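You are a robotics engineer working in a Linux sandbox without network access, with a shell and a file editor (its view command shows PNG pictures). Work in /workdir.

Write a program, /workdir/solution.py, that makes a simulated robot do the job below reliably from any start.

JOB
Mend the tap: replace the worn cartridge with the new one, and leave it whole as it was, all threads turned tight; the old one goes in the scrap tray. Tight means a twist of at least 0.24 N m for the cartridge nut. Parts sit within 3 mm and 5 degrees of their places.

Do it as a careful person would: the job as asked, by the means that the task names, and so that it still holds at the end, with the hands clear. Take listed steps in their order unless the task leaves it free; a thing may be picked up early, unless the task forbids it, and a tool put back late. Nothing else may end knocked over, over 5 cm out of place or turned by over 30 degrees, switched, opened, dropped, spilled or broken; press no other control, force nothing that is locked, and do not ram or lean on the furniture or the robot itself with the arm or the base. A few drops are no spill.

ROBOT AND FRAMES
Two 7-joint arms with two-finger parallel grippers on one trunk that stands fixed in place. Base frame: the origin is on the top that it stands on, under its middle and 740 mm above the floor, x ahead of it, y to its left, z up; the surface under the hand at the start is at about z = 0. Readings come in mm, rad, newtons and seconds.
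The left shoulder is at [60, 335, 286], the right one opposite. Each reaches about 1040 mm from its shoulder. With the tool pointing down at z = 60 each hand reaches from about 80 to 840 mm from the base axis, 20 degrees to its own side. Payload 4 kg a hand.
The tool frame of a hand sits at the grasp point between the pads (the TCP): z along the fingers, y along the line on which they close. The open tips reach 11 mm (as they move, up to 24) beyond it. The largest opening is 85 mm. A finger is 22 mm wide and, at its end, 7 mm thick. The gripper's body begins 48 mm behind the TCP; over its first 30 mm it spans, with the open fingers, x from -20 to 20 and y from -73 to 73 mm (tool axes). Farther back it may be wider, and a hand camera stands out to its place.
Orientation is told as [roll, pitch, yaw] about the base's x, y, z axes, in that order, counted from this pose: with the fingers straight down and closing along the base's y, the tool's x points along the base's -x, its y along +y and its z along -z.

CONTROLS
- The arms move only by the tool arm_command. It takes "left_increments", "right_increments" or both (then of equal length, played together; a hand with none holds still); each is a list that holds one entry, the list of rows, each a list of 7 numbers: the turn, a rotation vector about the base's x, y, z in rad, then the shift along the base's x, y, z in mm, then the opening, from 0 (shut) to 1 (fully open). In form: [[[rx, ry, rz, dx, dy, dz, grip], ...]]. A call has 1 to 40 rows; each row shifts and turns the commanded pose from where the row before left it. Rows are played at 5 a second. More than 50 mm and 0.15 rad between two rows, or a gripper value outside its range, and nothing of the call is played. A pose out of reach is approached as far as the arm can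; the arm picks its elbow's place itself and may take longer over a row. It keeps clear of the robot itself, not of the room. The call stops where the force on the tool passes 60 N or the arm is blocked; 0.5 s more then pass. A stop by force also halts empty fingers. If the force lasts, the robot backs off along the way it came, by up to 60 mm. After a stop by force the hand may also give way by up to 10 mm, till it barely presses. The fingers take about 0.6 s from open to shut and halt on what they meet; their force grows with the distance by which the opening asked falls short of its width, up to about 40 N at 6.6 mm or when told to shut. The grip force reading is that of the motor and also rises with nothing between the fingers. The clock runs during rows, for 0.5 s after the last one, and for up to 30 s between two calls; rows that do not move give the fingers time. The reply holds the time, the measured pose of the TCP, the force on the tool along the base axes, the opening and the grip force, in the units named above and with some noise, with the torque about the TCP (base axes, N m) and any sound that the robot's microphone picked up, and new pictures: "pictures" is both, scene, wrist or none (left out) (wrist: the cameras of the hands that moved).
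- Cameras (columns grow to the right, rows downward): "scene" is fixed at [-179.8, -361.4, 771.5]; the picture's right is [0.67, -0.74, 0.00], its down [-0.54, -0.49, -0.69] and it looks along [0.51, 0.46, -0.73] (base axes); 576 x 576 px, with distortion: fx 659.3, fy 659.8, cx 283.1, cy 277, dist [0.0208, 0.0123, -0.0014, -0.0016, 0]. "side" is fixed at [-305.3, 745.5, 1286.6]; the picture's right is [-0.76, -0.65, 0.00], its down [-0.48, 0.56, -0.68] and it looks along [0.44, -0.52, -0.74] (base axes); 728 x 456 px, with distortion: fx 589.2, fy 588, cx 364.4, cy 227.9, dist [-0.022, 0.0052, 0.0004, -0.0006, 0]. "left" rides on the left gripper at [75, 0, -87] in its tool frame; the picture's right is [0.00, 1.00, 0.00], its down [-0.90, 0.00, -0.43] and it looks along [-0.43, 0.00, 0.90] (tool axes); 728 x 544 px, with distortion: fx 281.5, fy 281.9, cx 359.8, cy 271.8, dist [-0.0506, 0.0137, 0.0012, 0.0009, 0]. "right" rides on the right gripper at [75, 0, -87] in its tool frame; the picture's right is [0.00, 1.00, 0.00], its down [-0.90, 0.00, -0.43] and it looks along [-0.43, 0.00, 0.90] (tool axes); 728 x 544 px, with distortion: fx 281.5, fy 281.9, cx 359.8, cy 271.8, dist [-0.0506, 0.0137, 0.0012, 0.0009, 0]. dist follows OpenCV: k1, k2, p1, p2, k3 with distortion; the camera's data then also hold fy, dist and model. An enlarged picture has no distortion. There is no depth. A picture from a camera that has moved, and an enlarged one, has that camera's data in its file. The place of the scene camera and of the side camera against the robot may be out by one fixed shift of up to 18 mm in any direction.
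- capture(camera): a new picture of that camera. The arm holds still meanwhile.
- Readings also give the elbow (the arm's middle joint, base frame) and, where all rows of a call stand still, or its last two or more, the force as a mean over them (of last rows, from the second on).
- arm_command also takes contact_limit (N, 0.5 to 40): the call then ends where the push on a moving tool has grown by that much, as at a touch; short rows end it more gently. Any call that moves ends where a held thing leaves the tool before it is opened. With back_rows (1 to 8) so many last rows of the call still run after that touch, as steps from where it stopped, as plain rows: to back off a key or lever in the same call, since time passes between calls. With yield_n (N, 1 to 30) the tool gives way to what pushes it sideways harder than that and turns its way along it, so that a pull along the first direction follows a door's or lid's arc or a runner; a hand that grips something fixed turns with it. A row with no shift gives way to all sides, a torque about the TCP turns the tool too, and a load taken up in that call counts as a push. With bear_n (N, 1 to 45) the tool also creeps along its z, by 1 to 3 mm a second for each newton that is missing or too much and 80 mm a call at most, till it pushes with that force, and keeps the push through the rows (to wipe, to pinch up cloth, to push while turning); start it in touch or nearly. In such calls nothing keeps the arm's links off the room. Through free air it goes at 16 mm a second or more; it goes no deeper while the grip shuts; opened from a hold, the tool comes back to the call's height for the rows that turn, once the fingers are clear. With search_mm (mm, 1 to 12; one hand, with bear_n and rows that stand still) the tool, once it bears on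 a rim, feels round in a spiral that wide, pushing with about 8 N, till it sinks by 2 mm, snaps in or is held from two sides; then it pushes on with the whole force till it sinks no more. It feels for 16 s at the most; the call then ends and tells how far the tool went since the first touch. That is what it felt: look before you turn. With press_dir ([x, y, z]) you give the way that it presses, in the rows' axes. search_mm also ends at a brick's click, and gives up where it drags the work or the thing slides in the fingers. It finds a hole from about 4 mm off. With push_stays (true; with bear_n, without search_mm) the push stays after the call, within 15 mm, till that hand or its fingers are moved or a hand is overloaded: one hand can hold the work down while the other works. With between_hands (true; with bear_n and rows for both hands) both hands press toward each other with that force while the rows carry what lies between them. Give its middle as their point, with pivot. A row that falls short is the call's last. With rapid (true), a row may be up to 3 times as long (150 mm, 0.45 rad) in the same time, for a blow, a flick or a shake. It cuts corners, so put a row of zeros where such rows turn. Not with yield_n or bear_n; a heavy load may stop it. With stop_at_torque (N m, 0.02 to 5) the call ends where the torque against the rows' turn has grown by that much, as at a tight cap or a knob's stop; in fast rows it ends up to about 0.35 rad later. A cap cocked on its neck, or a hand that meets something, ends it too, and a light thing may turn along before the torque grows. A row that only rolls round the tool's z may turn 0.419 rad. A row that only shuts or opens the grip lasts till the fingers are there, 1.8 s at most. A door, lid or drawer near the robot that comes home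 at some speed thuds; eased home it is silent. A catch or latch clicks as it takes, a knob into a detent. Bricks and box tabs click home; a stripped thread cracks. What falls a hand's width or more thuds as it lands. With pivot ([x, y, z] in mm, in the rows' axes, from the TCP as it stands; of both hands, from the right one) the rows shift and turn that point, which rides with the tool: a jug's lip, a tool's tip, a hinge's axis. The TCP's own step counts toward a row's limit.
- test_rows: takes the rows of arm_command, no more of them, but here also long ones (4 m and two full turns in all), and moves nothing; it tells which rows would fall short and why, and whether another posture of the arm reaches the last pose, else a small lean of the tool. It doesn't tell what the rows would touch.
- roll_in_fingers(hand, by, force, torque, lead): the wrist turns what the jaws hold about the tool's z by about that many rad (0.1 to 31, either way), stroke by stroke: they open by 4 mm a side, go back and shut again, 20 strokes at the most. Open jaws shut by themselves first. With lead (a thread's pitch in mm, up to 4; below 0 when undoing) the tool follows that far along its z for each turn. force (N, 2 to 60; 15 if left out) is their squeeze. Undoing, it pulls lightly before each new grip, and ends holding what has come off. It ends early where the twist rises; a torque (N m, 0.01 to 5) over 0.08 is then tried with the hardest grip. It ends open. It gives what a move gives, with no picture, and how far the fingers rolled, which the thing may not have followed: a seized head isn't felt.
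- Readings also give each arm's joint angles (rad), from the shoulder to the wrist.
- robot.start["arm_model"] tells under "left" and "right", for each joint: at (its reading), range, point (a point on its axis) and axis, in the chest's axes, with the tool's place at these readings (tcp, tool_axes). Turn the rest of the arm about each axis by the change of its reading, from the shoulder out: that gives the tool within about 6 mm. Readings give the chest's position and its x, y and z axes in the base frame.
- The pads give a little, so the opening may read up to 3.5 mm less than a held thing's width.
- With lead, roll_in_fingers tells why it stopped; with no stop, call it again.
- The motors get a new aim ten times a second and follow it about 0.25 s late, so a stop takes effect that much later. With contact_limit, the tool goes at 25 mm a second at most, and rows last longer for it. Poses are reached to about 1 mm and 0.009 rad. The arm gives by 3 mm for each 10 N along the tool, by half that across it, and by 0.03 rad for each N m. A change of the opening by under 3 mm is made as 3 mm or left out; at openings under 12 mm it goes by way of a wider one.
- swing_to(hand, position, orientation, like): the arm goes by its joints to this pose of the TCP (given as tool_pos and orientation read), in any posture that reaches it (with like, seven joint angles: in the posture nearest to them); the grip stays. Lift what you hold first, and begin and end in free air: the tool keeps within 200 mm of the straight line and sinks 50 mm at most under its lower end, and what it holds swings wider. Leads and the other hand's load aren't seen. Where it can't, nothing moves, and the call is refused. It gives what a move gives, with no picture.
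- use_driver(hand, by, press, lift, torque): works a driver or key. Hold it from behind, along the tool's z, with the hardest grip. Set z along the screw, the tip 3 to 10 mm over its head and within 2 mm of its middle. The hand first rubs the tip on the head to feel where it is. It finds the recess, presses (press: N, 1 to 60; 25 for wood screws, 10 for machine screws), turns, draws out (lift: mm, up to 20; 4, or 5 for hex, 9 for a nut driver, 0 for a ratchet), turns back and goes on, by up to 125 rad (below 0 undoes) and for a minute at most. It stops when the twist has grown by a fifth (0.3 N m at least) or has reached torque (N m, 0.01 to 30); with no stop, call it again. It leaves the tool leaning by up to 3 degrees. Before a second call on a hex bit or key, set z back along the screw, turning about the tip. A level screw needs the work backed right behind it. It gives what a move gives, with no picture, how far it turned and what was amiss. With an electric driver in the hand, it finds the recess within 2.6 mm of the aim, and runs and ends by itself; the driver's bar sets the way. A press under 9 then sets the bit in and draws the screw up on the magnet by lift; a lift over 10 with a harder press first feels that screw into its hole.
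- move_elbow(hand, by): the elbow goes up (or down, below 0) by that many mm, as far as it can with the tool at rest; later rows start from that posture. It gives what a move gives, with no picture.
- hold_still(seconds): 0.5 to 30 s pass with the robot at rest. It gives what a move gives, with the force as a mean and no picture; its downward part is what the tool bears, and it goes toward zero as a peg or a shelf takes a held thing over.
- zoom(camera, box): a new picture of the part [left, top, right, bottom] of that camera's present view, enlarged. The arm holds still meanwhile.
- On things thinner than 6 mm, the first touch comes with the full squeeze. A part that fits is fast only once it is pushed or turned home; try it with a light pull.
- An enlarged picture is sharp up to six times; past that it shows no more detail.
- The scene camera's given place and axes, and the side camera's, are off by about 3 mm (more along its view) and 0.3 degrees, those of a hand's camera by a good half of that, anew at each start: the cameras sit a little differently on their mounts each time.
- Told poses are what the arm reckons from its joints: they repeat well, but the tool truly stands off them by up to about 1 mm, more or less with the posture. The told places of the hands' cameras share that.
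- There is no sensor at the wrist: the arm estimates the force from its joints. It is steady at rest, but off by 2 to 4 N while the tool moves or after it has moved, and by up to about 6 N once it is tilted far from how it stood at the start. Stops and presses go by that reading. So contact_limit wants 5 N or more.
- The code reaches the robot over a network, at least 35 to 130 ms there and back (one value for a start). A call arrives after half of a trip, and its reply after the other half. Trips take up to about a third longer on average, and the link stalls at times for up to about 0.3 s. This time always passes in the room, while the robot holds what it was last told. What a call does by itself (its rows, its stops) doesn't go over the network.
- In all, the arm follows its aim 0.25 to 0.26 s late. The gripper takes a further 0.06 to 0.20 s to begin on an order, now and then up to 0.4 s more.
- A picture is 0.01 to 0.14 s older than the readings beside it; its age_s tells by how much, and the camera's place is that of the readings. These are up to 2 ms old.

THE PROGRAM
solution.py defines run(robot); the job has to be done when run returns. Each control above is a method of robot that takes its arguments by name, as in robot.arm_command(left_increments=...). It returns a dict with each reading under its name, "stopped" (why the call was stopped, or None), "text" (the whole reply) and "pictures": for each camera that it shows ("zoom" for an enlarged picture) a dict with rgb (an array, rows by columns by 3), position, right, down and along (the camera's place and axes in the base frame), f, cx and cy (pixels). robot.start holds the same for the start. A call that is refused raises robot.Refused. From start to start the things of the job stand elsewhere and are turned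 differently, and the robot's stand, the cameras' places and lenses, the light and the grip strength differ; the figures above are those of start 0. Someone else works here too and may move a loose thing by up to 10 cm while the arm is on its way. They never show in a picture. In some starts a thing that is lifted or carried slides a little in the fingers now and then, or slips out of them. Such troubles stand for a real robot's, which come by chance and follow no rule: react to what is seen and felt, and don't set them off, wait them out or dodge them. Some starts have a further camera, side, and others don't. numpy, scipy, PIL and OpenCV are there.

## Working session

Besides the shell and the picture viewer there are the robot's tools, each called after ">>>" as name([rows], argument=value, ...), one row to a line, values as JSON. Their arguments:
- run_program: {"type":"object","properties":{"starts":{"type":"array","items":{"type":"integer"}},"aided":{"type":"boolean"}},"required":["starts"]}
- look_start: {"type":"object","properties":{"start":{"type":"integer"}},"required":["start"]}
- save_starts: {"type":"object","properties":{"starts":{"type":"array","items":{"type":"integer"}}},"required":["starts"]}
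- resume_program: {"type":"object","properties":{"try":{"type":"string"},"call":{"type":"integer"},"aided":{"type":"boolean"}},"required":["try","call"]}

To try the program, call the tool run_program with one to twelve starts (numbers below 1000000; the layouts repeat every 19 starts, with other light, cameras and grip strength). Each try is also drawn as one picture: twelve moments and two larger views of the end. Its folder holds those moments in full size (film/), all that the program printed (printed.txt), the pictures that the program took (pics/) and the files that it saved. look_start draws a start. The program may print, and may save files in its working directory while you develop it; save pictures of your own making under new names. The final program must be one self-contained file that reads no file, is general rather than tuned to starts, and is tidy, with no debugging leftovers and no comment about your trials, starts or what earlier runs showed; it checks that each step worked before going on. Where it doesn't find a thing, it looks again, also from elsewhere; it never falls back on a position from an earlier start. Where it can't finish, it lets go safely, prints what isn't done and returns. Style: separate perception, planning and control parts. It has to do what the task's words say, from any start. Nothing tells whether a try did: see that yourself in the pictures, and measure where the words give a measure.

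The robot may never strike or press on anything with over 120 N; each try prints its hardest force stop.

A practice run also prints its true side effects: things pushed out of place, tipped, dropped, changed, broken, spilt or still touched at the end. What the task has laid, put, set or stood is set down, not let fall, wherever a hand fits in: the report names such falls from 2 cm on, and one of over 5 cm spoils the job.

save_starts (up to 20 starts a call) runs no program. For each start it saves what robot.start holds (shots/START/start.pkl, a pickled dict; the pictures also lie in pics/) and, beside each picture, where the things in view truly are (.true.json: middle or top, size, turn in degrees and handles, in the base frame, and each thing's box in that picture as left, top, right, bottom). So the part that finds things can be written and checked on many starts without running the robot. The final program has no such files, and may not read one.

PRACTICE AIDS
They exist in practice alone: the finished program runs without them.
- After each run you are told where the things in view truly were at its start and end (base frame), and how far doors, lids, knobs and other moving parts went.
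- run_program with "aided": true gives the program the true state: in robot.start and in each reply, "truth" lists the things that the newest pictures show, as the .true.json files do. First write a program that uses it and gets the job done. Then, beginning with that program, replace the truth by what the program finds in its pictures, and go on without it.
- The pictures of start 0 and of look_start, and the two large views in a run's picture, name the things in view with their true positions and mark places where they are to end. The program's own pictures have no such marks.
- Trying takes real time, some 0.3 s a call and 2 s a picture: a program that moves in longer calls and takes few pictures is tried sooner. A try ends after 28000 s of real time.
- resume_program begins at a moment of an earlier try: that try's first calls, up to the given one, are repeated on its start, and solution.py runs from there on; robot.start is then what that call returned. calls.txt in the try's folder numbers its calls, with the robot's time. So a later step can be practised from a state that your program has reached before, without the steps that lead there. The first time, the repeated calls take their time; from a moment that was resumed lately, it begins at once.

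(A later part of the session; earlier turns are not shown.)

```bash
cd /workdir; cut -c1-260 runs/050_start90/log.txt | head -40; echo =====; grep -n "== step 6" runs/050_start88/log.txt; sed -n '/== step 6/,$p' runs/050_start88/log.txt | cut -c1-230
```

```text
    t7 l swin {'position': [458.82475562097983, -26.656452259852834, 359.3070514250875], 'orientation': [0, 0, np.float64(0.4266290411763807)], 'like': [np.float64(0.7389636124134122), 0.1, 0, np.float64(0.909), 0, np.float64(1.6569641313450807), np.float64(1.
    t10 l arm_ {} (268.19 146.60 439.71|y24.3 t0.0) w85.0 F[-1.  -0.4 -1. ] q[ 0.73 -0.08  0.01  1.51  0.    1.71  2.  ]  
    t12 r arm_ {} (303.38 -344.74 434.11|y-0.0 t0.0) w85.0 F[-0.9  0.  -0.6] q[ 1.43 -0.44  0.87  1.62  0.34  1.8   2.62]  
    t14 r arm_ {} (354.41 -183.56 350.31|y69.4 t0.0) w85.0 F[ 1.2 -1.5 -0.6] q[ 2.51 -0.72  1.17  1.7   0.66  1.73  3.03]  
    t15 r arm_ {} (353.91 -184.46 330.21|y69.5 t0.0) w85.0 F[ 1.4 -0.4  1.3] q[ 2.52 -0.76  1.17  1.76  0.7   1.71  2.98]  
    t17 r arm_ {} (353.28 -183.43 329.05|y95.8 t0.2) w85.0 F[ 1.3 -0.3  0.8] q[ 2.77 -1.08  0.88  1.76  0.87  2.05  3.06]  ['right hand out of reach, approached as far as the arm can: row 4 (row 4: joint 6, 7 at its end (1 is at the shoulder); short by 2.0 mm 
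Trying again: the hand ended 2 mm and 0.74 rad from its aim.
    t17 r arm_ {} (353.28 -183.43 329.35|y95.7 t0.2) w85.0 F[ 1.2 -0.2  0.8] q[ 2.77 -1.08  0.88  1.76  0.87  2.05  3.06]  
    t18 r arm_ {} (353.28 -183.43 329.35|y95.7 t0.2) w85.0 F[ 1.2 -0.3  0.8] q[ 2.77 -1.08  0.88  1.76  0.87  2.05  3.06]  
    t19 r arm_ {} (351.58 -182.63 332.55|y95.7 t0.3) w85.0 F[ 0.5 -0.1  1. ] q[ 2.77 -1.07  0.88  1.76  0.87  2.05  3.06]  ['right hand out of reach, approached as far as the arm can: row 1 (row 1: joint 6, 7 at its end (1 is at the shoulder); short by 18.0 mm
    t20 r arm_ {} (351.67 -182.63 336.25|y95.7 t0.7) w85.0 F[ 0.2 -0.8 -1. ] q[ 2.77 -1.06  0.87  1.75  0.87  2.05  3.06]  ['right hand out of reach, approached as far as the arm can: row 1 (row 1: joint 6, 7 at its end (1 is at the shoulder); short by 6.0 mm 
Trying again: the hand ended 14 mm and 0.01 rad from its aim.
    t21 r arm_ {} (351.67 -182.63 336.05|y95.7 t0.6) w85.0 F[ 0.2 -0.8 -0.9] q[ 2.77 -1.06  0.87  1.75  0.87  2.05  3.06]  
    t22 r arm_ {} (350.87 -182.53 337.05|y95.7 t0.7) w85.0 F[-0.2  0.  -0.2] q[ 2.77 -1.06  0.87  1.75  0.87  2.05  3.06]  
    t22 r arm_ {} (349.27 -181.93 341.75|y95.1 t0.7) w85.0 F[ 2.2  2.1 -1.5] q[ 2.77 -1.05  0.87  1.74  0.86  2.06  3.05]  ['right hand out of reach, approached as far as the arm can: row 1 (row 1: joint 6, 7 at its end (1 is at the shoulder); short by 8.0 mm 
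    t23 r arm_ {} (349.17 -181.93 343.35|y95.1 t0.6) w85.0 F[1.6 0.1 0. ] q[ 2.77 -1.05  0.87  1.74  0.86  2.06  3.05]  ['right hand out of reach, approached as far as the arm can: row 1 (row 1: joint 6, 7 at its end (1 is at the shoulder); short by 7.0 mm and
Trying again: the hand ended 7 mm and 0.01 rad from its aim.
    t24 r arm_ {} (349.17 -181.93 343.25|y95.1 t0.7) w85.0 F[1.6 0.  0. ] q[ 2.77 -1.05  0.87  1.74  0.86  2.06  3.05]  
    t25 r arm_ {} (349.17 -182.03 344.05|y95.1 t0.6) w85.0 F[ 1.4  0.6 -0.6] q[ 2.77 -1.04  0.87  1.73  0.86  2.06  3.06]  
    t26 r arm_ {} (347.47 -180.53 349.25|y95.1 t0.7) w85.0 F[ 1.4  0.4 -0.5] q[ 2.78 -1.03  0.86  1.72  0.85  2.06  3.06]  
    t27 r arm_ {} (356.44 -185.40 350.95|y69.3 t0.3) w85.0 F[-0.2 -0.2 -0.4] q[ 2.62 -0.87  1.04  1.7   0.77  1.88  2.85]  
    t28 r arm_ {} (354.15 -183.91 329.55|y69.4 t0.2) w85.0 F[0.2 0.8 0.7] q[ 2.61 -0.9   1.05  1.76  0.78  1.83  2.82]  
    t30 r arm_ {} (354.24 -183.52 329.90|y95.4 t0.2) w85.0 F[-0.6  0.5  0. ] q[ 2.78 -1.08  0.89  1.75  0.87  2.05  3.06]  ['right hand out of reach, approached as far as the arm can: row 4 (row 4: joint 6, 7 at its end (1 is at the shoulder); short by 1.0 mm 
Trying again: the hand ended 0 mm and 0.75 rad from its aim.
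    t31 r arm_ {} (354.04 -183.32 330.10|y95.3 t0.2) w85.0 F[-0.6  0.5  0.1] q[ 2.78 -1.08  0.89  1.75  0.87  2.05  3.06]  
    t32 r arm_ {} (354.04 -183.42 331.10|y95.3 t0.2) w85.0 F[ 0.1  0.8 -1.9] q[ 2.78 -1.07  0.89  1.75  0.87  2.05  3.06]  
    t32 r arm_ {} (352.94 -183.52 334.30|y95.3 t0.0) w85.0 F[0.3 0.7 0.6] q[ 2.77 -1.07  0.89  1.74  0.87  2.06  3.06]  ['right hand out of reach, approached as far as the arm can: row 1 (row 1: joint 6, 7 at its end (1 is at the shoulder); short by 16.0 mm an
    t33 r arm_ {} (352.04 -182.62 337.30|y94.8 t0.4) w85.0 F[ 0.3  0.7 -0.8] q[ 2.77 -1.06  0.88  1.74  0.86  2.05  3.06]  ['right hand out of reach, approached as far as the arm can: row 1 (row 1: joint 6, 7 at its end (1 is at the shoulder); short by 5.0 mm 
Trying again: the hand ended 13 mm and 0.01 rad from its aim.
    t34 r arm_ {} (351.94 -182.62 337.20|y94.8 t0.4) w85.0 F[ 0.3  0.7 -0.8] q[ 2.77 -1.06  0.88  1.74  0.86  2.05  3.06]  
    t35 r arm_ {} (351.94 -182.52 338.20|y94.8 t0.4) w85.0 F[1.3 1.2 0.3] q[ 2.77 -1.06  0.88  1.74  0.86  2.05  3.06]  
    t36 r arm_ {} (350.94 -182.62 340.90|y94.8 t0.4) w85.0 F[ 1.2  0.8 -0.3] q[ 2.77 -1.06  0.87  1.73  0.86  2.06  3.06]  ['right hand out of reach, approached as far as the arm can: row 1 (row 1: joint 6, 7 at its end (1 is at the shoulder); short by 10.0 mm
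    t36 r arm_ {} (349.83 -181.82 343.30|y94.8 t0.5) w85.0 F[ 1.6 -0.4  0. ] q[ 2.77 -1.05  0.87  1.73  0.86  2.06  3.05]  ['right hand out of reach, approached as far as the arm can: row 1 (row 1: joint 6, 7 at its end (1 is at the shoulder); short by 7.0 mm 
Trying again: the hand ended 7 mm and 0.01 rad from its aim.
    t37 r arm_ {} (350.03 -181.82 343.80|y94.8 t0.5) w85.0 F[1.7 0.2 0.2] q[ 2.77 -1.05  0.87  1.73  0.86  2.06  3.06]  
    t38 r arm_ {} (350.13 -181.82 343.70|y94.8 t0.5) w85.0 F[1.7 0.2 0.1] q[ 2.77 -1.05  0.87  1.73  0.86  2.06  3.06]  
    t39 r arm_ {} (348.23 -180.82 349.40|y94.3 t0.5) w85.0 F[ 1.5  0.7 -0.5] q[ 2.77 -1.03  0.87  1.72  0.85  2.06  3.05]  
    t40 r arm_ {} (356.76 -185.23 351.40|y69.7 t0.0) w85.0 F[0.8 0.5 2.6] q[ 2.63 -0.9   1.02  1.7   0.78  1.9   2.83]  
    t41 r arm_ {} (354.36 -183.93 330.60|y69.7 t0.0) w85.0 F[0.6 0.7 0.1] q[ 2.63 -0.92  1.04  1.76  0.8   1.86  2.81]  
    t43 r arm_ {} (353.08 -183.38 328.43|y95.8 t0.1) w85.0 F[ 0.2  1.  -0.3] q[ 2.78 -1.08  0.88  1.76  0.88  2.05  3.06]  ['right hand out of reach, approached as far as the arm can: row 4 (row 4: joint 6, 7 at its end (1 is at the shoulder); short by 2.0 mm 
=====
261:== step 6 done (screw the nut tight) call 273 t=420
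== step 6 done (screw the nut tight) call 273 t=420
  grasp ('DOME', ('w48 p0 c0.0', '(450.66 -8.14 25.36|y-142.5 t0.0)')) [0.8s]
    t426 r arm_ {} (450.45 -7.30 85.21|y-142.5 t0.3) w50.5 F[-1.4  0.6 -0.6] q[ 0.66  0.71 -0.04  1.59  0.03  0.85 -0.06]  
    t427 r arm_ {} (451.24 -7.50 85.61|y-142.5 t0.0) w64.5 F[-1.4  0.6 -1.1] q[ 0.66  0.71 -0.04  1.6   0.04  0.84 -0.06]  
  #34 standing DOME (450.40 -8.46 -0.00|y-29.9 t0.0) s=0.72  [0.1s]
    t428 r arm_ {} (450.25 -8.25 56.39|y-142.4 t0.4) w64.5 F[1.2 0.5 1.4] q[ 0.66  0.76 -0.04  1.61  0.04  0.78 -0.06]  
    t430 r arm_ {'contact_limit': 9} (450.04 -8.75 25.69|y-142.4 t0.0) w64.5 F[ 1.4 -1.3 -0.1] q[ 0.67  0.81 -0.04  1.64  0.04  0.69 -0.07]  
    t431 r arm_ {} (450.14 -8.65 26.19|y-142.4 t0.1) w64.5 F[ 1.4 -1.1 -0.1] q[ 0.67  0.81 -0.04  1.64  0.04  0.69 -0.07]  
    t432 r arm_ {} (450.54 -8.35 25.09|y-142.9 t0.1) w64.5 F[ 1.6 -1.2  0.8] q[ 0.67  0.81 -0.03  1.64  0.04  0.69 -0.07]  
    t433 r arm_ {} (450.54 -8.45 24.79|y-142.9 t0.1) w47.5 F[ 1.6 -1.1  1. ] q[ 0.67  0.81 -0.03  1.64  0.04  0.69 -0.07]  
    t436 r arm_ {} (450.95 -7.94 85.39|y-142.9 t0.2) w47.5 F[ 0.4  0.7 -2.4] q[ 0.66  0.71 -0.04  1.59  0.04  0.84 -0.07]  
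  #35 held DOME (450.51 -8.64 59.86|y-28.9 t0.1) s=0.76 moved [-0.08 -0.01  0.23] [ 0.01  0.85 -1.14] [0.2s]
    t439 r arm_ {} (404.54 109.20 209.88|y-131.1 t0.8) w0.0 F[ 0.4  0.  -1.5] q[ 0.85  0.68 -0.11  1.21  0.08  1.27 -0.1 ] stopped in row 10 (right hand): the held thing left the tool; the commanded pose is now the measured ['hear
Trying again: the dome cover has slipped out of the fingers.
    t440 r arm_ {} (404.14 109.20 209.68|y-131.1 t0.8) w30.0 F[ 0.1  0.  -2.2] q[ 0.85  0.68 -0.11  1.21  0.08  1.27 -0.1 ]  
    t441 r arm_ {} (404.84 110.10 260.78|y-131.1 t0.6) w30.0 F[ 0.3 -0.7 -2.4] q[ 0.85  0.65 -0.11  1.09  0.07  1.41 -0.1 ]  
    t442 r arm_ {} (404.74 110.40 260.38|y-131.1 t0.7) w85.0 F[ 0.2 -0.7 -2.5] q[ 0.85  0.65 -0.11  1.09  0.07  1.41 -0.1 ]  
    t448 r arm_ {} (271.40 269.76 320.57|y28.4 t0.0) w85.0 F[ 1.6  0.7 -1.3] q[ 1.15  0.95 -0.54  0.35  0.46  1.88  2.31]  
    t453 r arm_ {} (270.78 269.39 320.63|y-108.7 t0.2) w85.0 F[-0.5  1.2 -0.1] q[ 1.19  0.93 -0.27  0.37  0.23  1.86 -0.04]  
    t458 r arm_ {} (270.25 271.01 320.55|y113.5 t0.5) w85.0 F[-0.2  0.2 -0.5] q[ 1.24  0.92  0.02  0.37 -0.01  1.85 -2.39]  
    t462 r arm_ {} (432.73 60.69 145.35|y89.4 t0.2) w85.0 F[-1.1  2.2  0.5] q[ 0.84  0.69  0.05  1.4  -0.04  1.06 -2.36]  
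    t467 r arm_ {} (433.08 61.39 145.07|y-133.2 t0.2) w85.0 F[-1.4  0.1 -1.1] q[ 0.5   0.77 -0.57  1.38  0.44  1.12 -0.32]  
    t471 r arm_ {} (433.26 61.91 144.46|y-18.4 t0.0) w85.0 F[-0.1 -0.3 -0.7] q[ 0.31  0.93 -1.02  1.38  0.8   1.27  1.44]  
  #36 anyhow DOME (431.53 61.96 -0.22|y-179.4 t0.7) s=0.64  [0.6s]
  grasp ('DOME', ('w48 p0 c0.0', '(431.53 61.96 25.36|y128.1 t0.0)')) [1.7s]
    t476 r move {'by': 300} (432.33 60.80 144.88|y-18.5 t0.0) w85.0 F[ 1.4 -0.3 -2. ] q[ 0.65  0.71 -0.29  1.4   0.22  1.06  1.85]  ['right hand out of reach, approached as far as the arm can: row 1']
    t482 r arm_ {} (434.15 61.07 84.98|y128.1 t0.0) w85.0 F[-0.3  1.6  0.3] q[ 1.16  0.83  0.62  1.48 -0.54  1.   -1.29]  
    t484 r arm_ {} (432.85 60.77 85.68|y128.1 t0.0) w64.5 F[ 0.4  1.9 -0.8] q[ 1.16  0.83  0.62  1.49 -0.54  1.   -1.29]  
  #37 standing DOME (431.47 61.52 -0.00|y-179.8 t0.0) s=0.75  [0.1s]
    t485 r arm_ {} (431.72 61.53 56.72|y128.2 t0.0) w64.5 F[ 0.3 -0.8  0.6] q[ 1.15  0.87  0.6   1.5  -0.56  0.94 -1.28]  
    t487 r arm_ {'contact_limit': 9} (432.02 61.63 25.22|y128.2 t0.0) w64.5 F[0.2 0.4 0.3] q[ 1.13  0.92  0.57  1.52 -0.59  0.88 -1.26]  
    t487 r arm_ {} (431.72 61.13 25.53|y127.8 t0.2) w64.5 F[-0.3  0.8 -0.4] q[ 1.14  0.92  0.57  1.52 -0.59  0.88 -1.27]  
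    t488 r arm_ {} (431.12 62.23 25.73|y128.3 t0.2) w64.5 F[ 0.4  0.7 -0.5] q[ 1.14  0.92  0.57  1.51 -0.59  0.88 -1.26]  
    t490 r arm_ {} (430.82 62.23 25.82|y128.1 t0.0) w47.2 F[ 0.2  1.3 -1.5] q[ 1.13  0.92  0.57  1.52 -0.59  0.88 -1.27]  
    t492 r arm_ {} (431.12 62.03 85.62|y128.1 t0.0) w47.2 F[ 1.5  2.1 -1.8] q[ 1.17  0.83  0.63  1.49 -0.55  1.   -1.3 ]  
  #38 held DOME (431.76 62.03 60.12|y179.1 t0.4) s=0.76 moved [-0.26 -0.06 -0.43] [-0.03  0.47  1.43] [0.2s]
    t499 r arm_ {} (270.98 270.34 210.02|y-52.9 t0.4) w47.2 F[ 1.9  0.2 -1.2] q[ 1.22  0.89 -0.04  0.79  0.04  1.47  0.97]  
  #39 held DOME (270.97 271.22 184.85|y-1.9 t0.0) s=0.73 moved [ 0.03 -0.   -0.01] [-0.05 -0.08  1.52] [0.3s]
    t502 r arm_ {'contact_limit': 12} (270.73 271.15 172.85|y-52.4 t0.4) w47.2 F[ 1.9  0.9 -0.8] q[ 1.23  0.91 -0.01  0.87  0.01  1.38  0.99]  
  #40 held DOME (269.84 271.79 147.99|y-1.8 t0.3) s=0.78 moved [ 0.24 -0.01 -0.29] [-0.02  0.38  1.91] [0.3s]
    t503 r arm_ {} (272.08 270.34 172.70|y-52.9 t1.0) w47.2 F[ 0.   0.2 -0.5] q[ 1.23  0.91 -0.    0.86  0.02  1.38  0.98]  
    t504 r arm_ {} (270.98 270.04 172.20|y-52.9 t1.0) w47.2 F[ 0.8 -0.2 -0.3] q[ 1.24  0.91 -0.    0.87  0.02  1.38  0.98]  
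    t507 r arm_ {'contact_limit': 6} (271.39 270.33 152.00|y-52.9 t0.6) w47.2 F[-1.4 -1.8  0.7] q[ 1.23  0.92 -0.01  0.9   0.01  1.33  0.98] stopped in row 12 (right hand): the force on the tool changed by as much as was asked; th
  lower_to 1.69 (270.71 270.92 126.89|y-0.4 t0.0) [5.3s]
    t508 r arm_ {} (271.39 270.23 151.90|y-52.9 t0.6) w63.2 F[-1.3 -1.9 -0.2] q[ 1.23  0.92 -0.01  0.9   0.01  1.32  0.98]  
    t509 r arm_ {} (270.79 270.53 211.40|y-52.9 t0.6) w63.2 F[ 1.2  0.2 -1.9] q[ 1.23  0.89 -0.02  0.78  0.02  1.48  0.98]  
    t510 r arm_ {} (270.79 270.43 212.00|y-52.8 t0.6) w21.9 F[ 1.5  0.4 -1.5] q[ 1.23  0.89 -0.02  0.78  0.02  1.49  0.98]  
    t515 r arm_ {} (270.74 270.25 207.81|y179.9 t0.3) w21.9 F[-0.1 -0.5  0.7] q[ 1.39  0.89  0.42  0.83 -0.32  1.47 -1.08]  
    t516 r arm_ {} (271.44 270.45 174.81|y179.9 t0.0) w21.9 F[ 0.5 -0.5 -0.6] q[ 1.38  0.91  0.41  0.89 -0.33  1.39 -1.06]  
    t517 r arm_ {'contact_limit': 6} (270.64 271.85 170.10|y179.9 t0.0) w21.9 F[ 1.1 -1.6  3. ] q[ 1.39  0.92  0.41  0.9  -0.33  1.38 -1.07]  
    t520 r arm_ {'contact_limit': 22} (270.54 271.85 168.70|y179.6 t0.0) w28.1 F[1.1 0.4 1.1] q[ 1.39  0.92  0.41  0.9  -0.33  1.37 -1.07] stopped in row 15 (right hand): the force on the tool changed by as much as was asked; the 
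    t521 r arm_ {} (270.44 271.55 174.00|y179.6 t0.0) w21.6 F[ 0.6 -0.9 -2.2] q[ 1.39  0.91  0.41  0.9  -0.33  1.38 -1.07] stopped in row 1 (right hand): the held thing left the tool; the commanded pose is now the measured  
Trying again: stopped in row 1 (right hand): the held thing left the tool; the commanded pose is now the measured one.
    t522 r arm_ {} (270.64 271.55 173.90|y179.6 t0.0) w29.7 F[ 0.8 -0.6 -2.4] q[ 1.39  0.91  0.41  0.9  -0.33  1.38 -1.07]  
    t524 r arm_ {} (270.54 271.15 234.30|y179.5 t0.0) w29.7 F[-0.6 -1.6 -1.2] q[ 1.37  0.88  0.41  0.75 -0.31  1.54 -1.1 ]  
  grasp ('DOME', ('w48 p0 c0.0', '(270.81 270.81 150.56|y-112.7 t0.0)')) [0.9s]
    t527 r arm_ {} (270.65 271.68 211.61|y-112.6 t0.0) w29.7 F[ 0.9 -0.1 -0.9] q[ 1.29  0.88  0.16  0.8  -0.12  1.47  0.  ]  
    t528 r arm_ {} (270.45 271.48 210.21|y-112.7 t0.0) w63.7 F[ 0.6 -0.1 -0.7] q[ 1.29  0.88  0.16  0.8  -0.12  1.47  0.  ]  
  #41 standing DOME (270.74 270.71 125.20|y-0.2 t0.0) s=0.64  [0.1s]
    t530 r arm_ {} (271.26 271.26 181.92|y-112.7 t0.0) w63.7 F[ 1.1 -0.9 -0.1] q[ 1.3   0.9   0.18  0.86 -0.15  1.4   0.02]  
    t532 r arm_ {'contact_limit': 9} (269.96 269.96 151.12|y-112.7 t0.3) w63.7 F[-0.1  0.6  0.6] q[ 1.3   0.91  0.18  0.94 -0.15  1.3   0.02]  
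    t532 r arm_ {} (270.86 270.37 150.62|y-112.7 t0.1) w63.7 F[-1.2  0.5  0.2] q[ 1.3   0.92  0.18  0.93 -0.14  1.31  0.02]  
    t533 r arm_ {} (270.76 271.57 150.42|y-112.7 t0.1) w63.7 F[-1.2 -0.5 -0.5] q[ 1.3   0.92  0.18  0.92 -0.14  1.32  0.02]  
    t535 r arm_ {} (271.25 271.26 150.52|y-112.8 t0.2) w47.2 F[-1.3  0.6 -0.4] q[ 1.3   0.91  0.18  0.93 -0.14  1.3   0.02]  
    t537 r arm_ {} (270.35 270.96 210.72|y-112.8 t0.2) w47.2 F[ 1.6 -0.7 -3.3] q[ 1.29  0.88  0.18  0.81 -0.13  1.46  0.01]  ['heard: pop']
  #42 held DOME (270.01 270.52 184.83|y-0.1 t0.4) s=0.75 moved [ 0.02 -0.01  0.03] [ 0.01  0.51 -0.09] [0.2s]
    t539 r arm_ {} (271.26 271.48 210.57|y-112.8 t0.3) w47.2 F[ 1.3 -0.9 -2.6] q[ 1.3   0.89  0.18  0.79 -0.13  1.48  0.  ]  
  #43 held DOME (270.90 270.69 185.55|y-0.1 t0.0) s=0.75 moved [-0.  0.  0.] [ 0.02 -0.07 -0.1 ] [0.2s]
    t541 r arm_ {'contact_limit': 12} (271.41 271.97 171.49|y-112.7 t0.5) w47.2 F[ 0.9  1.5 -0.5] q[ 1.29  0.91  0.17  0.86 -0.14  1.38  0.01]  
  #44 held DOME (271.23 271.72 146.42|y0.9 t0.0) s=0.78 moved [ 0.26  0.   -0.23] [ 0.01  0.53 -1.15] [0.2s]
    t542 r arm_ {} (271.53 271.64 173.63|y-112.9 t0.5) w47.2 F[ 1.   1.  -2.1] q[ 1.29  0.91  0.17  0.87 -0.14  1.38  0.01]  
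    t543 r arm_ {} (270.43 271.75 172.13|y-112.8 t0.9) w47.2 F[ 1.3  0.8 -1.4] q[ 1.29  0.92  0.17  0.85 -0.13  1.4   0.01]  
    t546 r arm_ {'contact_limit': 6} (271.23 271.75 151.63|y-112.9 t0.8) w47.2 F[ 1.6 -0.2  3.1] q[ 1.3   0.93  0.17  0.9  -0.13  1.34  0.01] stopped in row 12 (right hand): the force on the tool changed by as much as was asked; t
  lower_to 1.32 (271.15 271.05 126.52|y-0.3 t0.0) [4.7s]
    t547 r arm_ {} (271.23 271.75 151.43|y-112.9 t0.8) w63.2 F[ 1.8 -0.1  2.4] q[ 1.3   0.93  0.17  0.9  -0.13  1.34  0.01]  
    t549 r arm_ {} (271.53 272.75 211.73|y-112.9 t0.8) w63.2 F[-0.8 -1.5 -1. ] q[ 1.29  0.9   0.16  0.77 -0.12  1.5  -0.01]  
    t550 r arm_ {} (271.23 272.75 211.03|y-112.9 t0.9) w21.6 F[ 0.3 -0.4  0. ] q[ 1.29  0.9   0.16  0.77 -0.12  1.5  -0.01]  
    t553 r arm_ {} (270.96 270.41 208.53|y179.8 t0.4) w21.6 F[ 0.8 -1.1 -1.4] q[ 1.36  0.88  0.36  0.83 -0.29  1.46 -1.09]  
    t554 r arm_ {} (271.16 270.41 174.53|y179.8 t0.0) w21.6 F[-0.5  0.8  0.1] q[ 1.37  0.91  0.36  0.89 -0.29  1.39 -1.09]  
    t555 r arm_ {'contact_limit': 6} (270.46 270.81 169.93|y179.8 t0.0) w21.6 F[ 0.6 -0.1  2.2] q[ 1.38  0.91  0.4   0.9  -0.32  1.38 -1.07]  
    t559 r arm_ {'contact_limit': 22} (270.16 271.11 168.93|y179.7 t0.2) w17.6 F[ 0.5 -1.4  1.4] q[ 1.39  0.92  0.4   0.9  -0.31  1.38 -1.08] stopped in row 15 (right hand): the force on the tool changed by as much as was asked; t
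    t560 r arm_ {} (271.66 270.41 226.63|y179.6 t0.3) w21.6 F[ 0.  -0.8 -0.4] q[ 1.37  0.88  0.39  0.79 -0.3   1.51 -1.1 ]  
    t561 r arm_ {} (271.66 270.50 226.53|y179.6 t0.4) w60.8 F[-0.1 -0.9  0. ] q[ 1.37  0.88  0.39  0.79 -0.3   1.51 -1.1 ]  
  #45 standing DOME (270.89 270.98 125.20|y-0.5 t0.0) s=0.62  [0.1s]
== step 7 done (push on the dome cover) call 368 t=561
  grasp ('LEVER', ('w45 p0 c0.0', '(391.04 -129.24 26.79|y-143.3 t0.0)')) [0.1s]
    t566 r arm_ {} (390.46 -129.30 87.00|y-143.3 t0.4) w60.8 F[ 0.4 -0.1  1.7] q[ 0.75  0.52  0.28  2.02 -0.22  0.64  0.31]  
    t567 r arm_ {} (390.56 -129.10 87.50|y-143.3 t0.3) w60.8 F[0.5 0.1 1.7] q[ 0.75  0.52  0.28  2.02 -0.22  0.64  0.31]  
  #46 standing LEVER (391.25 -129.08 -0.00|y29.2 t0.0) s=0.65  [0.6s]
    t568 r arm_ {} (390.91 -129.11 58.04|y-143.2 t0.0) w60.8 F[ 0.7  0.2 -0.4] q[ 0.71  0.58  0.24  2.05 -0.26  0.55  0.35]  
    t570 r arm_ {'contact_limit': 9} (391.61 -129.01 27.14|y-143.2 t0.0) w60.8 F[-1.2 -0.7  0.1] q[ 0.68  0.65  0.2   2.06 -0.28  0.45  0.37]  
    t571 r arm_ {} (391.30 -128.61 27.05|y-143.7 t0.2) w60.8 F[-1.7 -0.9  0.5] q[ 0.7   0.65  0.21  2.06 -0.28  0.46  0.35]  
    t572 r arm_ {} (391.31 -129.81 26.34|y-143.2 t0.0) w60.8 F[-1.7 -0.2  0. ] q[ 0.68  0.65  0.2   2.06 -0.28  0.45  0.37]  
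    t574 r arm_ {} (391.21 -129.81 26.34|y-143.2 t0.2) w44.3 F[-1.7 -0.4 -0.1] q[ 0.68  0.65  0.19  2.06 -0.28  0.45  0.38]  
    t576 r arm_ {} (391.41 -129.91 86.54|y-143.2 t0.2) w44.3 F[-0.2 -1.3 -3. ] q[ 0.72  0.52  0.25  2.03 -0.22  0.62  0.32]  
  #47 held LEVER (390.87 -129.65 59.74|y29.4 t0.2) s=0.70 moved [-0.52 -0.06  0.67] [-0.   -0.39 -0.22] [0.3s]
    t581 r arm_ {} (269.81 270.93 230.85|y-172.7 t0.4) w44.3 F[ 0.6 -0.2 -0.5] q[ 1.36  0.88  0.37  0.77 -0.27  1.53 -0.98]  
  #48 held LEVER (270.40 270.28 203.76|y0.3 t0.0) s=0.62 moved [-0.07 -0.01  0.09] [ 0.    0.04 -0.45] [0.3s]
    t584 r arm_ {'contact_limit': 12} (270.64 270.07 190.06|y-173.2 t0.6) w44.3 F[1.  1.2 2.5] q[ 1.37  0.89  0.36  0.88 -0.28  1.41 -0.97]  
  #49 held LEVER (270.46 270.80 163.02|y-0.1 t0.0) s=0.64 moved [ 0.15  0.02 -0.08] [ 0.01  0.4  -0.01] [0.3s]
    t585 r arm_ {} (270.50 270.50 190.55|y-173.2 t0.6) w44.3 F[1.2 0.9 2.5] q[ 1.37  0.89  0.36  0.88 -0.28  1.41 -0.97]  
    t586 r arm_ {} (271.00 270.80 190.95|y-173.7 t0.2) w44.3 F[1.2 1.9 1.1] q[ 1.36  0.9   0.36  0.85 -0.28  1.43 -0.98]  
    t589 r arm_ {'contact_limit': 6} (271.00 270.90 173.25|y-173.2 t0.3) w44.0 F[0.1 0.2 1.7] q[ 1.36  0.9   0.35  0.9  -0.28  1.38 -0.97] stopped in row 11 (right hand): the force on the tool changed by as much as was asked; the 
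  lower_to 2.22 (270.88 271.01 146.22|y-0.1 t0.0) [6.1s]
    t593 r arm_ {'contact_limit': 22} (271.10 270.70 171.25|y-173.0 t0.4) w44.0 F[0.2 0.4 1.3] q[ 1.36  0.9   0.35  0.91 -0.28  1.37 -0.96] stopped in row 16 (right hand): the force on the tool changed by as much as was asked; the
    t594 r arm_ {} (271.10 270.60 171.15|y-173.0 t0.4) w60.5 F[0.2 0.7 1. ] q[ 1.36  0.9   0.35  0.91 -0.28  1.37 -0.96]  
    t595 r arm_ {} (272.00 270.10 230.65|y-173.1 t0.3) w60.5 F[-0.8 -1.2 -1.2] q[ 1.35  0.87  0.34  0.77 -0.27  1.52 -0.99]  
    t596 r arm_ {} (271.70 270.30 230.65|y-173.1 t0.4) w60.5 F[-0.8 -1.1 -0.7] q[ 1.35  0.87  0.34  0.77 -0.27  1.52 -0.99]  
  #50 standing LEVER (270.66 270.79 144.00|y-3.6 t0.0) s=0.70  [0.5s]
Trying again: the lever is not in its seat.
    t597 r arm_ {} (271.90 270.13 230.55|y-173.1 t0.4) w68.3 F[-0.8 -1.1 -0.7] q[ 1.35  0.87  0.34  0.77 -0.27  1.52 -0.99]  
    t598 r arm_ {} (271.80 269.33 260.05|y-173.1 t0.3) w68.3 F[-0.1 -1.4 -1.6] q[ 1.33  0.87  0.34  0.68 -0.27  1.61 -1.  ]  
  grasp ('LEVER', ('w45 p0 c0.0', '(270.66 270.79 170.79|y-176.1 t0.0)')) [0.1s]
    t600 r arm_ {} (270.29 271.21 231.26|y-176.2 t0.2) w68.3 F[ 0.7 -0.6  1.5] q[ 1.35  0.88  0.35  0.76 -0.26  1.53 -1.05]  
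    t601 r arm_ {} (269.99 271.21 231.06|y-176.0 t0.2) w61.3 F[ 1.3 -0.3  0.9] q[ 1.35  0.88  0.35  0.76 -0.26  1.53 -1.05]  
  #51 standing LEVER (270.47 270.79 144.00|y-4.8 t0.0) s=0.74  [0.5s]
    t602 r arm_ {} (271.31 271.15 202.60|y-177.5 t0.0) w61.3 F[ 0.2 -2.4  0.5] q[ 1.36  0.89  0.35  0.83 -0.27  1.46 -1.06]  
    t604 r arm_ {'contact_limit': 9} (270.32 270.54 171.30|y-177.1 t0.3) w61.3 F[0.8 0.6 0.1] q[ 1.36  0.91  0.34  0.9  -0.27  1.37 -1.04]  
    t605 r arm_ {} (270.91 270.24 171.60|y-177.6 t0.2) w61.3 F[0.4 0.2 0.1] q[ 1.36  0.9   0.34  0.9  -0.27  1.37 -1.05]  
    t606 r arm_ {} (269.41 271.15 169.70|y-176.9 t0.3) w61.3 F[ 1.2  0.1 -0.5] q[ 1.36  0.92  0.34  0.89 -0.27  1.38 -1.04]  
    t607 r arm_ {} (269.61 270.75 169.90|y-176.9 t0.3) w44.3 F[0.9 1.2 0.2] q[ 1.36  0.91  0.34  0.89 -0.27  1.38 -1.04]  
    t610 r arm_ {} (270.11 271.15 230.00|y-176.9 t0.2) w44.3 F[ 0.6 -0.4 -3.3] q[ 1.35  0.88  0.34  0.75 -0.26  1.54 -1.06]  ['heard: pop']
  #52 held LEVER (270.81 271.07 204.49|y-5.4 t0.2) s=0.66 moved [ 0.03  0.01 -0.53] [-0.   -0.43  0.65] [0.2s]
    t611 r arm_ {} (269.61 271.07 229.76|y-172.0 t0.4) w44.3 F[-0.7  0.4 -2.2] q[ 1.34  0.88  0.32  0.75 -0.24  1.54 -0.99]  
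  #53 held LEVER (270.56 271.17 204.29|y-0.2 t0.0) s=0.68 moved [ 0.11  0.01 -0.15] [ 0.01  0.04 -0.31] [0.3s]
    t614 r arm_ {'contact_limit': 12} (269.41 271.09 186.91|y-172.0 t0.7) w44.3 F[-1.1  1.1  0.6] q[ 1.37  0.9   0.35  0.86 -0.26  1.42 -0.97]  
  #54 held LEVER (270.79 271.43 162.16|y-0.3 t0.2) s=0.68 moved [0.06 0.   0.04] [0.01 0.26 0.07] [0.3s]
    t615 r arm_ {} (269.72 271.03 189.91|y-172.1 t0.2) w44.3 F[-1.   0.9 -1. ] q[ 1.36  0.9   0.34  0.85 -0.26  1.43 -0.96]  
    t616 r arm_ {} (269.52 270.13 188.21|y-172.2 t0.3) w44.3 F[-0.6  1.2  0. ] q[ 1.36  0.9   0.34  0.86 -0.26  1.42 -0.96]  
    t619 r arm_ {'contact_limit': 6} (269.82 271.04 171.01|y-171.5 t0.3) w44.3 F[-0.7 -1.3  1.4] q[ 1.36  0.91  0.34  0.89 -0.26  1.38 -0.95] stopped in row 11 (right hand): the force on the tool changed by as much as was asked; t
  lower_to 1.75 (270.89 271.12 145.75|y0.2 t0.0) [3.4s]
    t622 r arm_ {'contact_limit': 22} (269.61 270.63 169.71|y-171.5 t0.2) w44.3 F[-0.3 -1.2 -1. ] q[ 1.36  0.91  0.33  0.9  -0.26  1.37 -0.95] stopped in row 14 (right hand): the force on the tool changed by as much as was asked; 
    t623 r arm_ {} (269.71 271.53 169.71|y-171.5 t0.2) w60.8 F[ 0.2 -1.5  0. ] q[ 1.36  0.91  0.33  0.9  -0.26  1.37 -0.95]  
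    t624 r arm_ {} (269.41 270.94 230.31|y-171.5 t0.6) w60.8 F[-1.1 -0.6 -3.6] q[ 1.35  0.89  0.33  0.75 -0.25  1.54 -0.98]  
    t625 r arm_ {} (269.31 271.04 230.31|y-171.5 t0.6) w60.8 F[-1.  -0.6 -3.4] q[ 1.35  0.89  0.33  0.74 -0.25  1.54 -0.98]  
  #55 standing LEVER (270.49 270.75 144.00|y0.5 t0.0) s=0.74  [0.5s]
== step 8 done (push on the lever) call 418 t=625
The tap is mended.
    t627 r arm_ {} (268.94 271.30 298.96|y-171.5 t0.6) w60.8 F[-0.4 -1.3 -1. ] q[ 1.31  0.9   0.33  0.48 -0.25  1.79 -1.01]  
real 1198s cpu 42s calls 300 mem 449 MB
```

View /workdir/runs/050_start90/film.png

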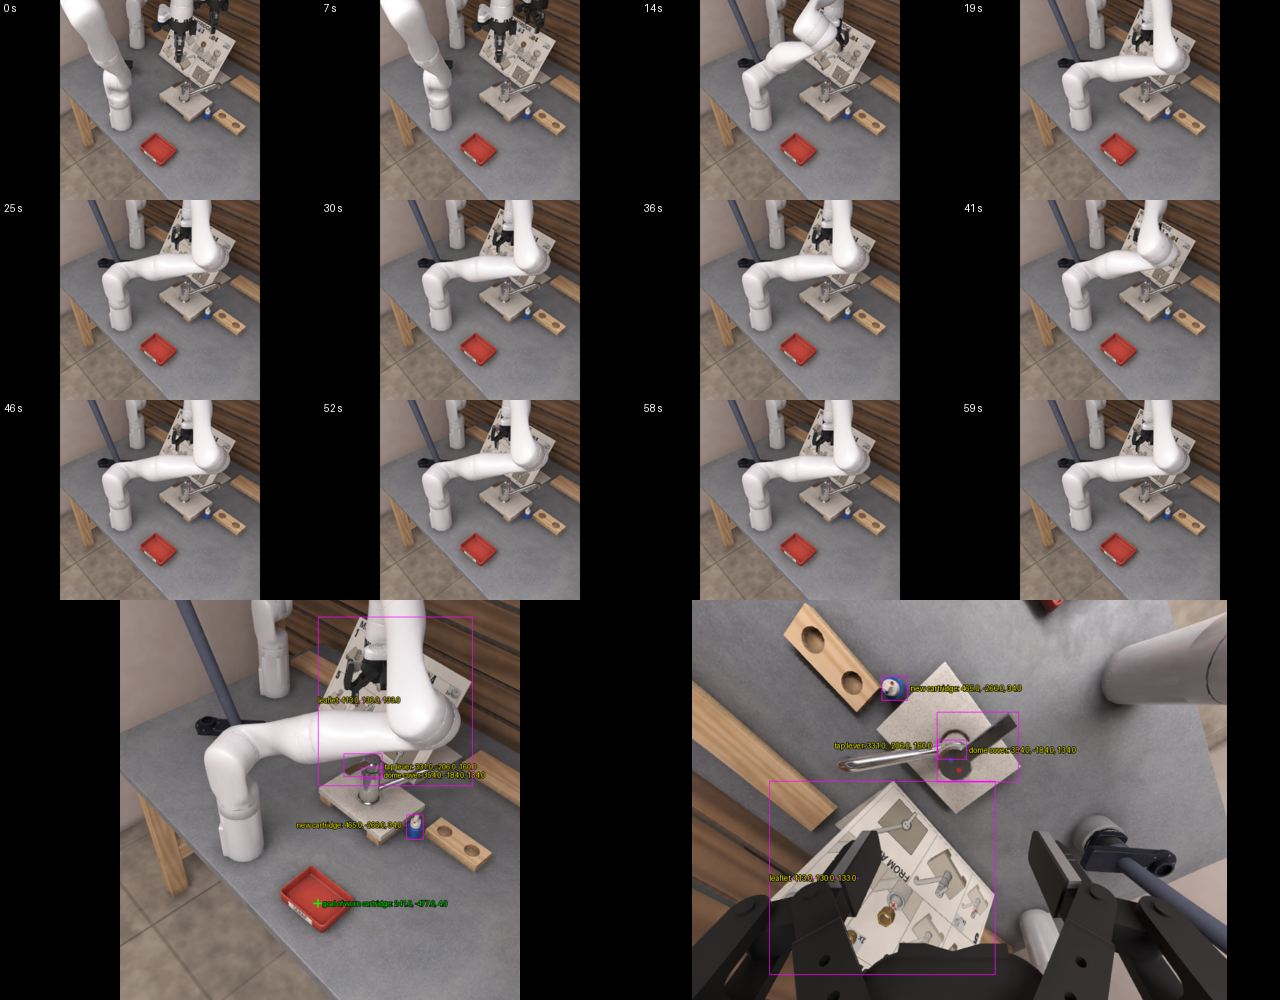

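```bash
cd /workdir && df -h . | tail -1 && cat src/50_control.py
```

```text
/dev/vda        252G   25G   58G  30% /
# ======================================================================================
# Control: one arm with its hand and its camera
# ======================================================================================

class Mishap(Exception):
    """A step went wrong in a way that a new try may mend."""


class Stuck(Exception):
    """The job can't go on."""


class Arm:
    def __init__(self, robot, side):
        self.robot, self.side = robot, side
        self.reading = robot.start
        self.reach = Reach(robot.start, side)
        self.grip = 1.0
        self.load = None
        self.snapped = False
        picture = robot.start["pictures"][side]
        self.slant, self.balance = pose(), white_balance(picture)
        self.lens = Camera(picture, self.slant)
        self.bias = pose()
        self.first_view = self.view(picture)

    def read(self, name):
        return np.asarray(self.reading[f"{self.side}_{name}"], float)

    @property
    def opening(self):
        return float(np.clip(self.read("gripper_width"), 0, WIDEST))

    @property
    def holding(self):
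        """Whether there is a load, and the fingers are as far apart as it would keep them."""
        return bool(self.load) and self.opening > 0.55 * min(grip.width for grip in self.load.part.grips)

    @property
    def twisted(self):
        """Whether the upper arm has rolled over backward, which leaves the shoulder near its stops."""
        return abs(self.read("joint angles")[2]) > 1.9

    @property
    def told(self):
        return pose(self.read("tool_pos"), Rotation.from_euler("xyz", self.read("orientation")).as_matrix() @ DOWN)

    @property
    def pose(self):
        """The tool's pose, in the same reckoning as the camera's latest picture."""
        return self.told @ self.bias

    def view(self, picture):
        view = View(picture, self.slant, self.balance, self.opening)
        self.bias = inverse(self.told) @ view.hand
        return view

    def look(self):
        return self.view(self.robot.capture(camera=self.side)["pictures"][self.side])

    def look_at(self, point, radius):
        self.lens.place(self.pose @ MOUNT @ self.slant)
        reply = self.robot.zoom(camera=self.side, box=self.lens.box_round(point, radius))
        return self.view(reply["pictures"]["zoom"])

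    def call(self, control, **arguments):
        """Runs a control and gives the reason why it stopped, if it did."""
        try:
            self.reading = getattr(self.robot, control)(**arguments)
        except self.robot.Refused as refusal:
            raise Mishap(f"{control} was refused: {refusal}") from refusal
        for sound in re.findall(r"\b(snap|pop)\b", self.reading["text"]):
            self.snapped = sound == "snap"
        return self.reading["stopped"]

    def rows(self, steps):
        return [[*map(float, step), self.grip] for step in steps]

    def play(self, steps, **options):
        """Plays steps of turn and shift with the present grip."""
        rows, stop = self.rows(steps), None
        while not self.load or self.holding:
            if stop or not rows:
                return stop
            stop = self.call("arm_command", **{f"{self.side}_increments": [rows[:40]]}, **options)
            rows = rows[40:]
        raise Mishap(f"the {self.load.part.name} has slipped out of the fingers")

    def steps_along(self, path):
        return [np.r_[rotation_between(a, b), b[:3, 3] - a[:3, 3]] for a, b in zip([self.pose, *path], path)]

    def reaches(self, path):
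        """Asks the robot, without moving, whether the arm would get through the poses."""
        rows = self.rows(self.steps_along(path[::-1 - len(path) // 41][::-1]))
        try:
            return "fall short" not in self.robot.test_rows(**{f"{self.side}_increments": [rows]})["text"]
        except self.robot.Refused:
            return False

    def feel(self, path, **options):
        """Follows the poses, and tells whether something stopped the hand on the way."""
        return self.play(self.steps_along(path), **options)

    def follow(self, path, **options):
        """Follows the poses to their end; where the arm is blocked, it draws back the way it came."""
        poses = [self.pose, *path]
        stop = self.feel(path, **options)
        if stop and "blocked" in stop:
            nearest = np.argmin([np.dot(apart(self.pose, T), (1, 200)) for T in poses])
            self.feel(line(self.pose, poses[max(0, nearest - 3)]))
        if not stop and 6 < apart(self.pose, path[-1])[0] < 25:
            stop = self.feel(line(self.pose, path[-1]), **options)
        distance, angle = apart(self.pose, path[-1])
        if stop or distance > 6 or angle > 0.06:
            raise Mishap(stop or f"the hand ended {distance:.0f} mm and {angle:.2f} rad from its aim")

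    def go(self, goal, step=20.0, **options):
        self.follow(line(self.pose, goal, step), **options)

    def settle(self, goal):
        """Takes up what is left between the hand and a goal close by."""
        for _ in range(2):
            distance, angle = apart(self.pose, goal)
            if distance > 0.35 or angle > 0.007:
                self.go(goal, 4)

    def straighten(self):
        """In free air, brings an elbow that stands out sideways up into the plane of the arm."""
        joints, sense = self.read("joint angles"), self.reach.sense
        if abs(joints[2]) > 0.9:
            goal = self.reach.over(self.pose[:3, 3], sense * np.clip(joints[6], -2.3, 2.3))
            _, azimuth, bend, roll = self.reach.posture(goal)
            self.call("swing_to", hand=self.side, position=goal[:3, 3].tolist(), orientation=[0, 0, yaw_of(goal)],
                      like=[sense * azimuth, 0.1, 0, joints[3], 0, bend, sense * roll])

    def raise_elbow(self):
        """Brings an elbow that has strayed to the side back up, where it is clear of the room."""
        azimuth = self.reach.posture(self.pose)[1]
        if abs((self.read("elbow") - self.reach.shoulder) @ turn(EZ, azimuth)[:, 1]) > 110:
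            self.call("move_elbow", hand=self.side, by=300)

    def jaws(self, opening):
        self.grip = float(np.clip(opening / WIDEST, 0, 1))
        self.play([np.zeros(6)])

    def let_go(self, opening):
        self.load = None
        self.jaws(opening)

    def press(self, force):
        """Pushes slowly straight down till it takes that force."""
        self.feel(line(self.pose, raised(self.pose, -6 - 0.6 * force), 1.2), contact_limit=force)

    def drag(self, shift):
        """Moves sideways while bearing down lightly on what the fingertips touch."""
        steps = self.steps_along(line(self.pose, shifted(self.pose, shift), 4))
        self.play([np.zeros(6)] * 6 + steps, bear_n=8, press_dir=[0, 0, -1])

    def roll(self, angle, pitch=0.0, pace=0.2, **options):
        """Rolls the hand about its own axis, anticlockwise as seen from behind, following a thread of
        that pitch. At up to 0.2 rad a row the wrist does this alone; faster, the elbow swings out."""
        count = int(np.ceil(abs(angle) / pace))
        twist = -self.pose[:3, 2] * angle / max(count, 1)
        return self.play([np.r_[twist, twist * pitch / (2 * np.pi)]] * count, **options)
```

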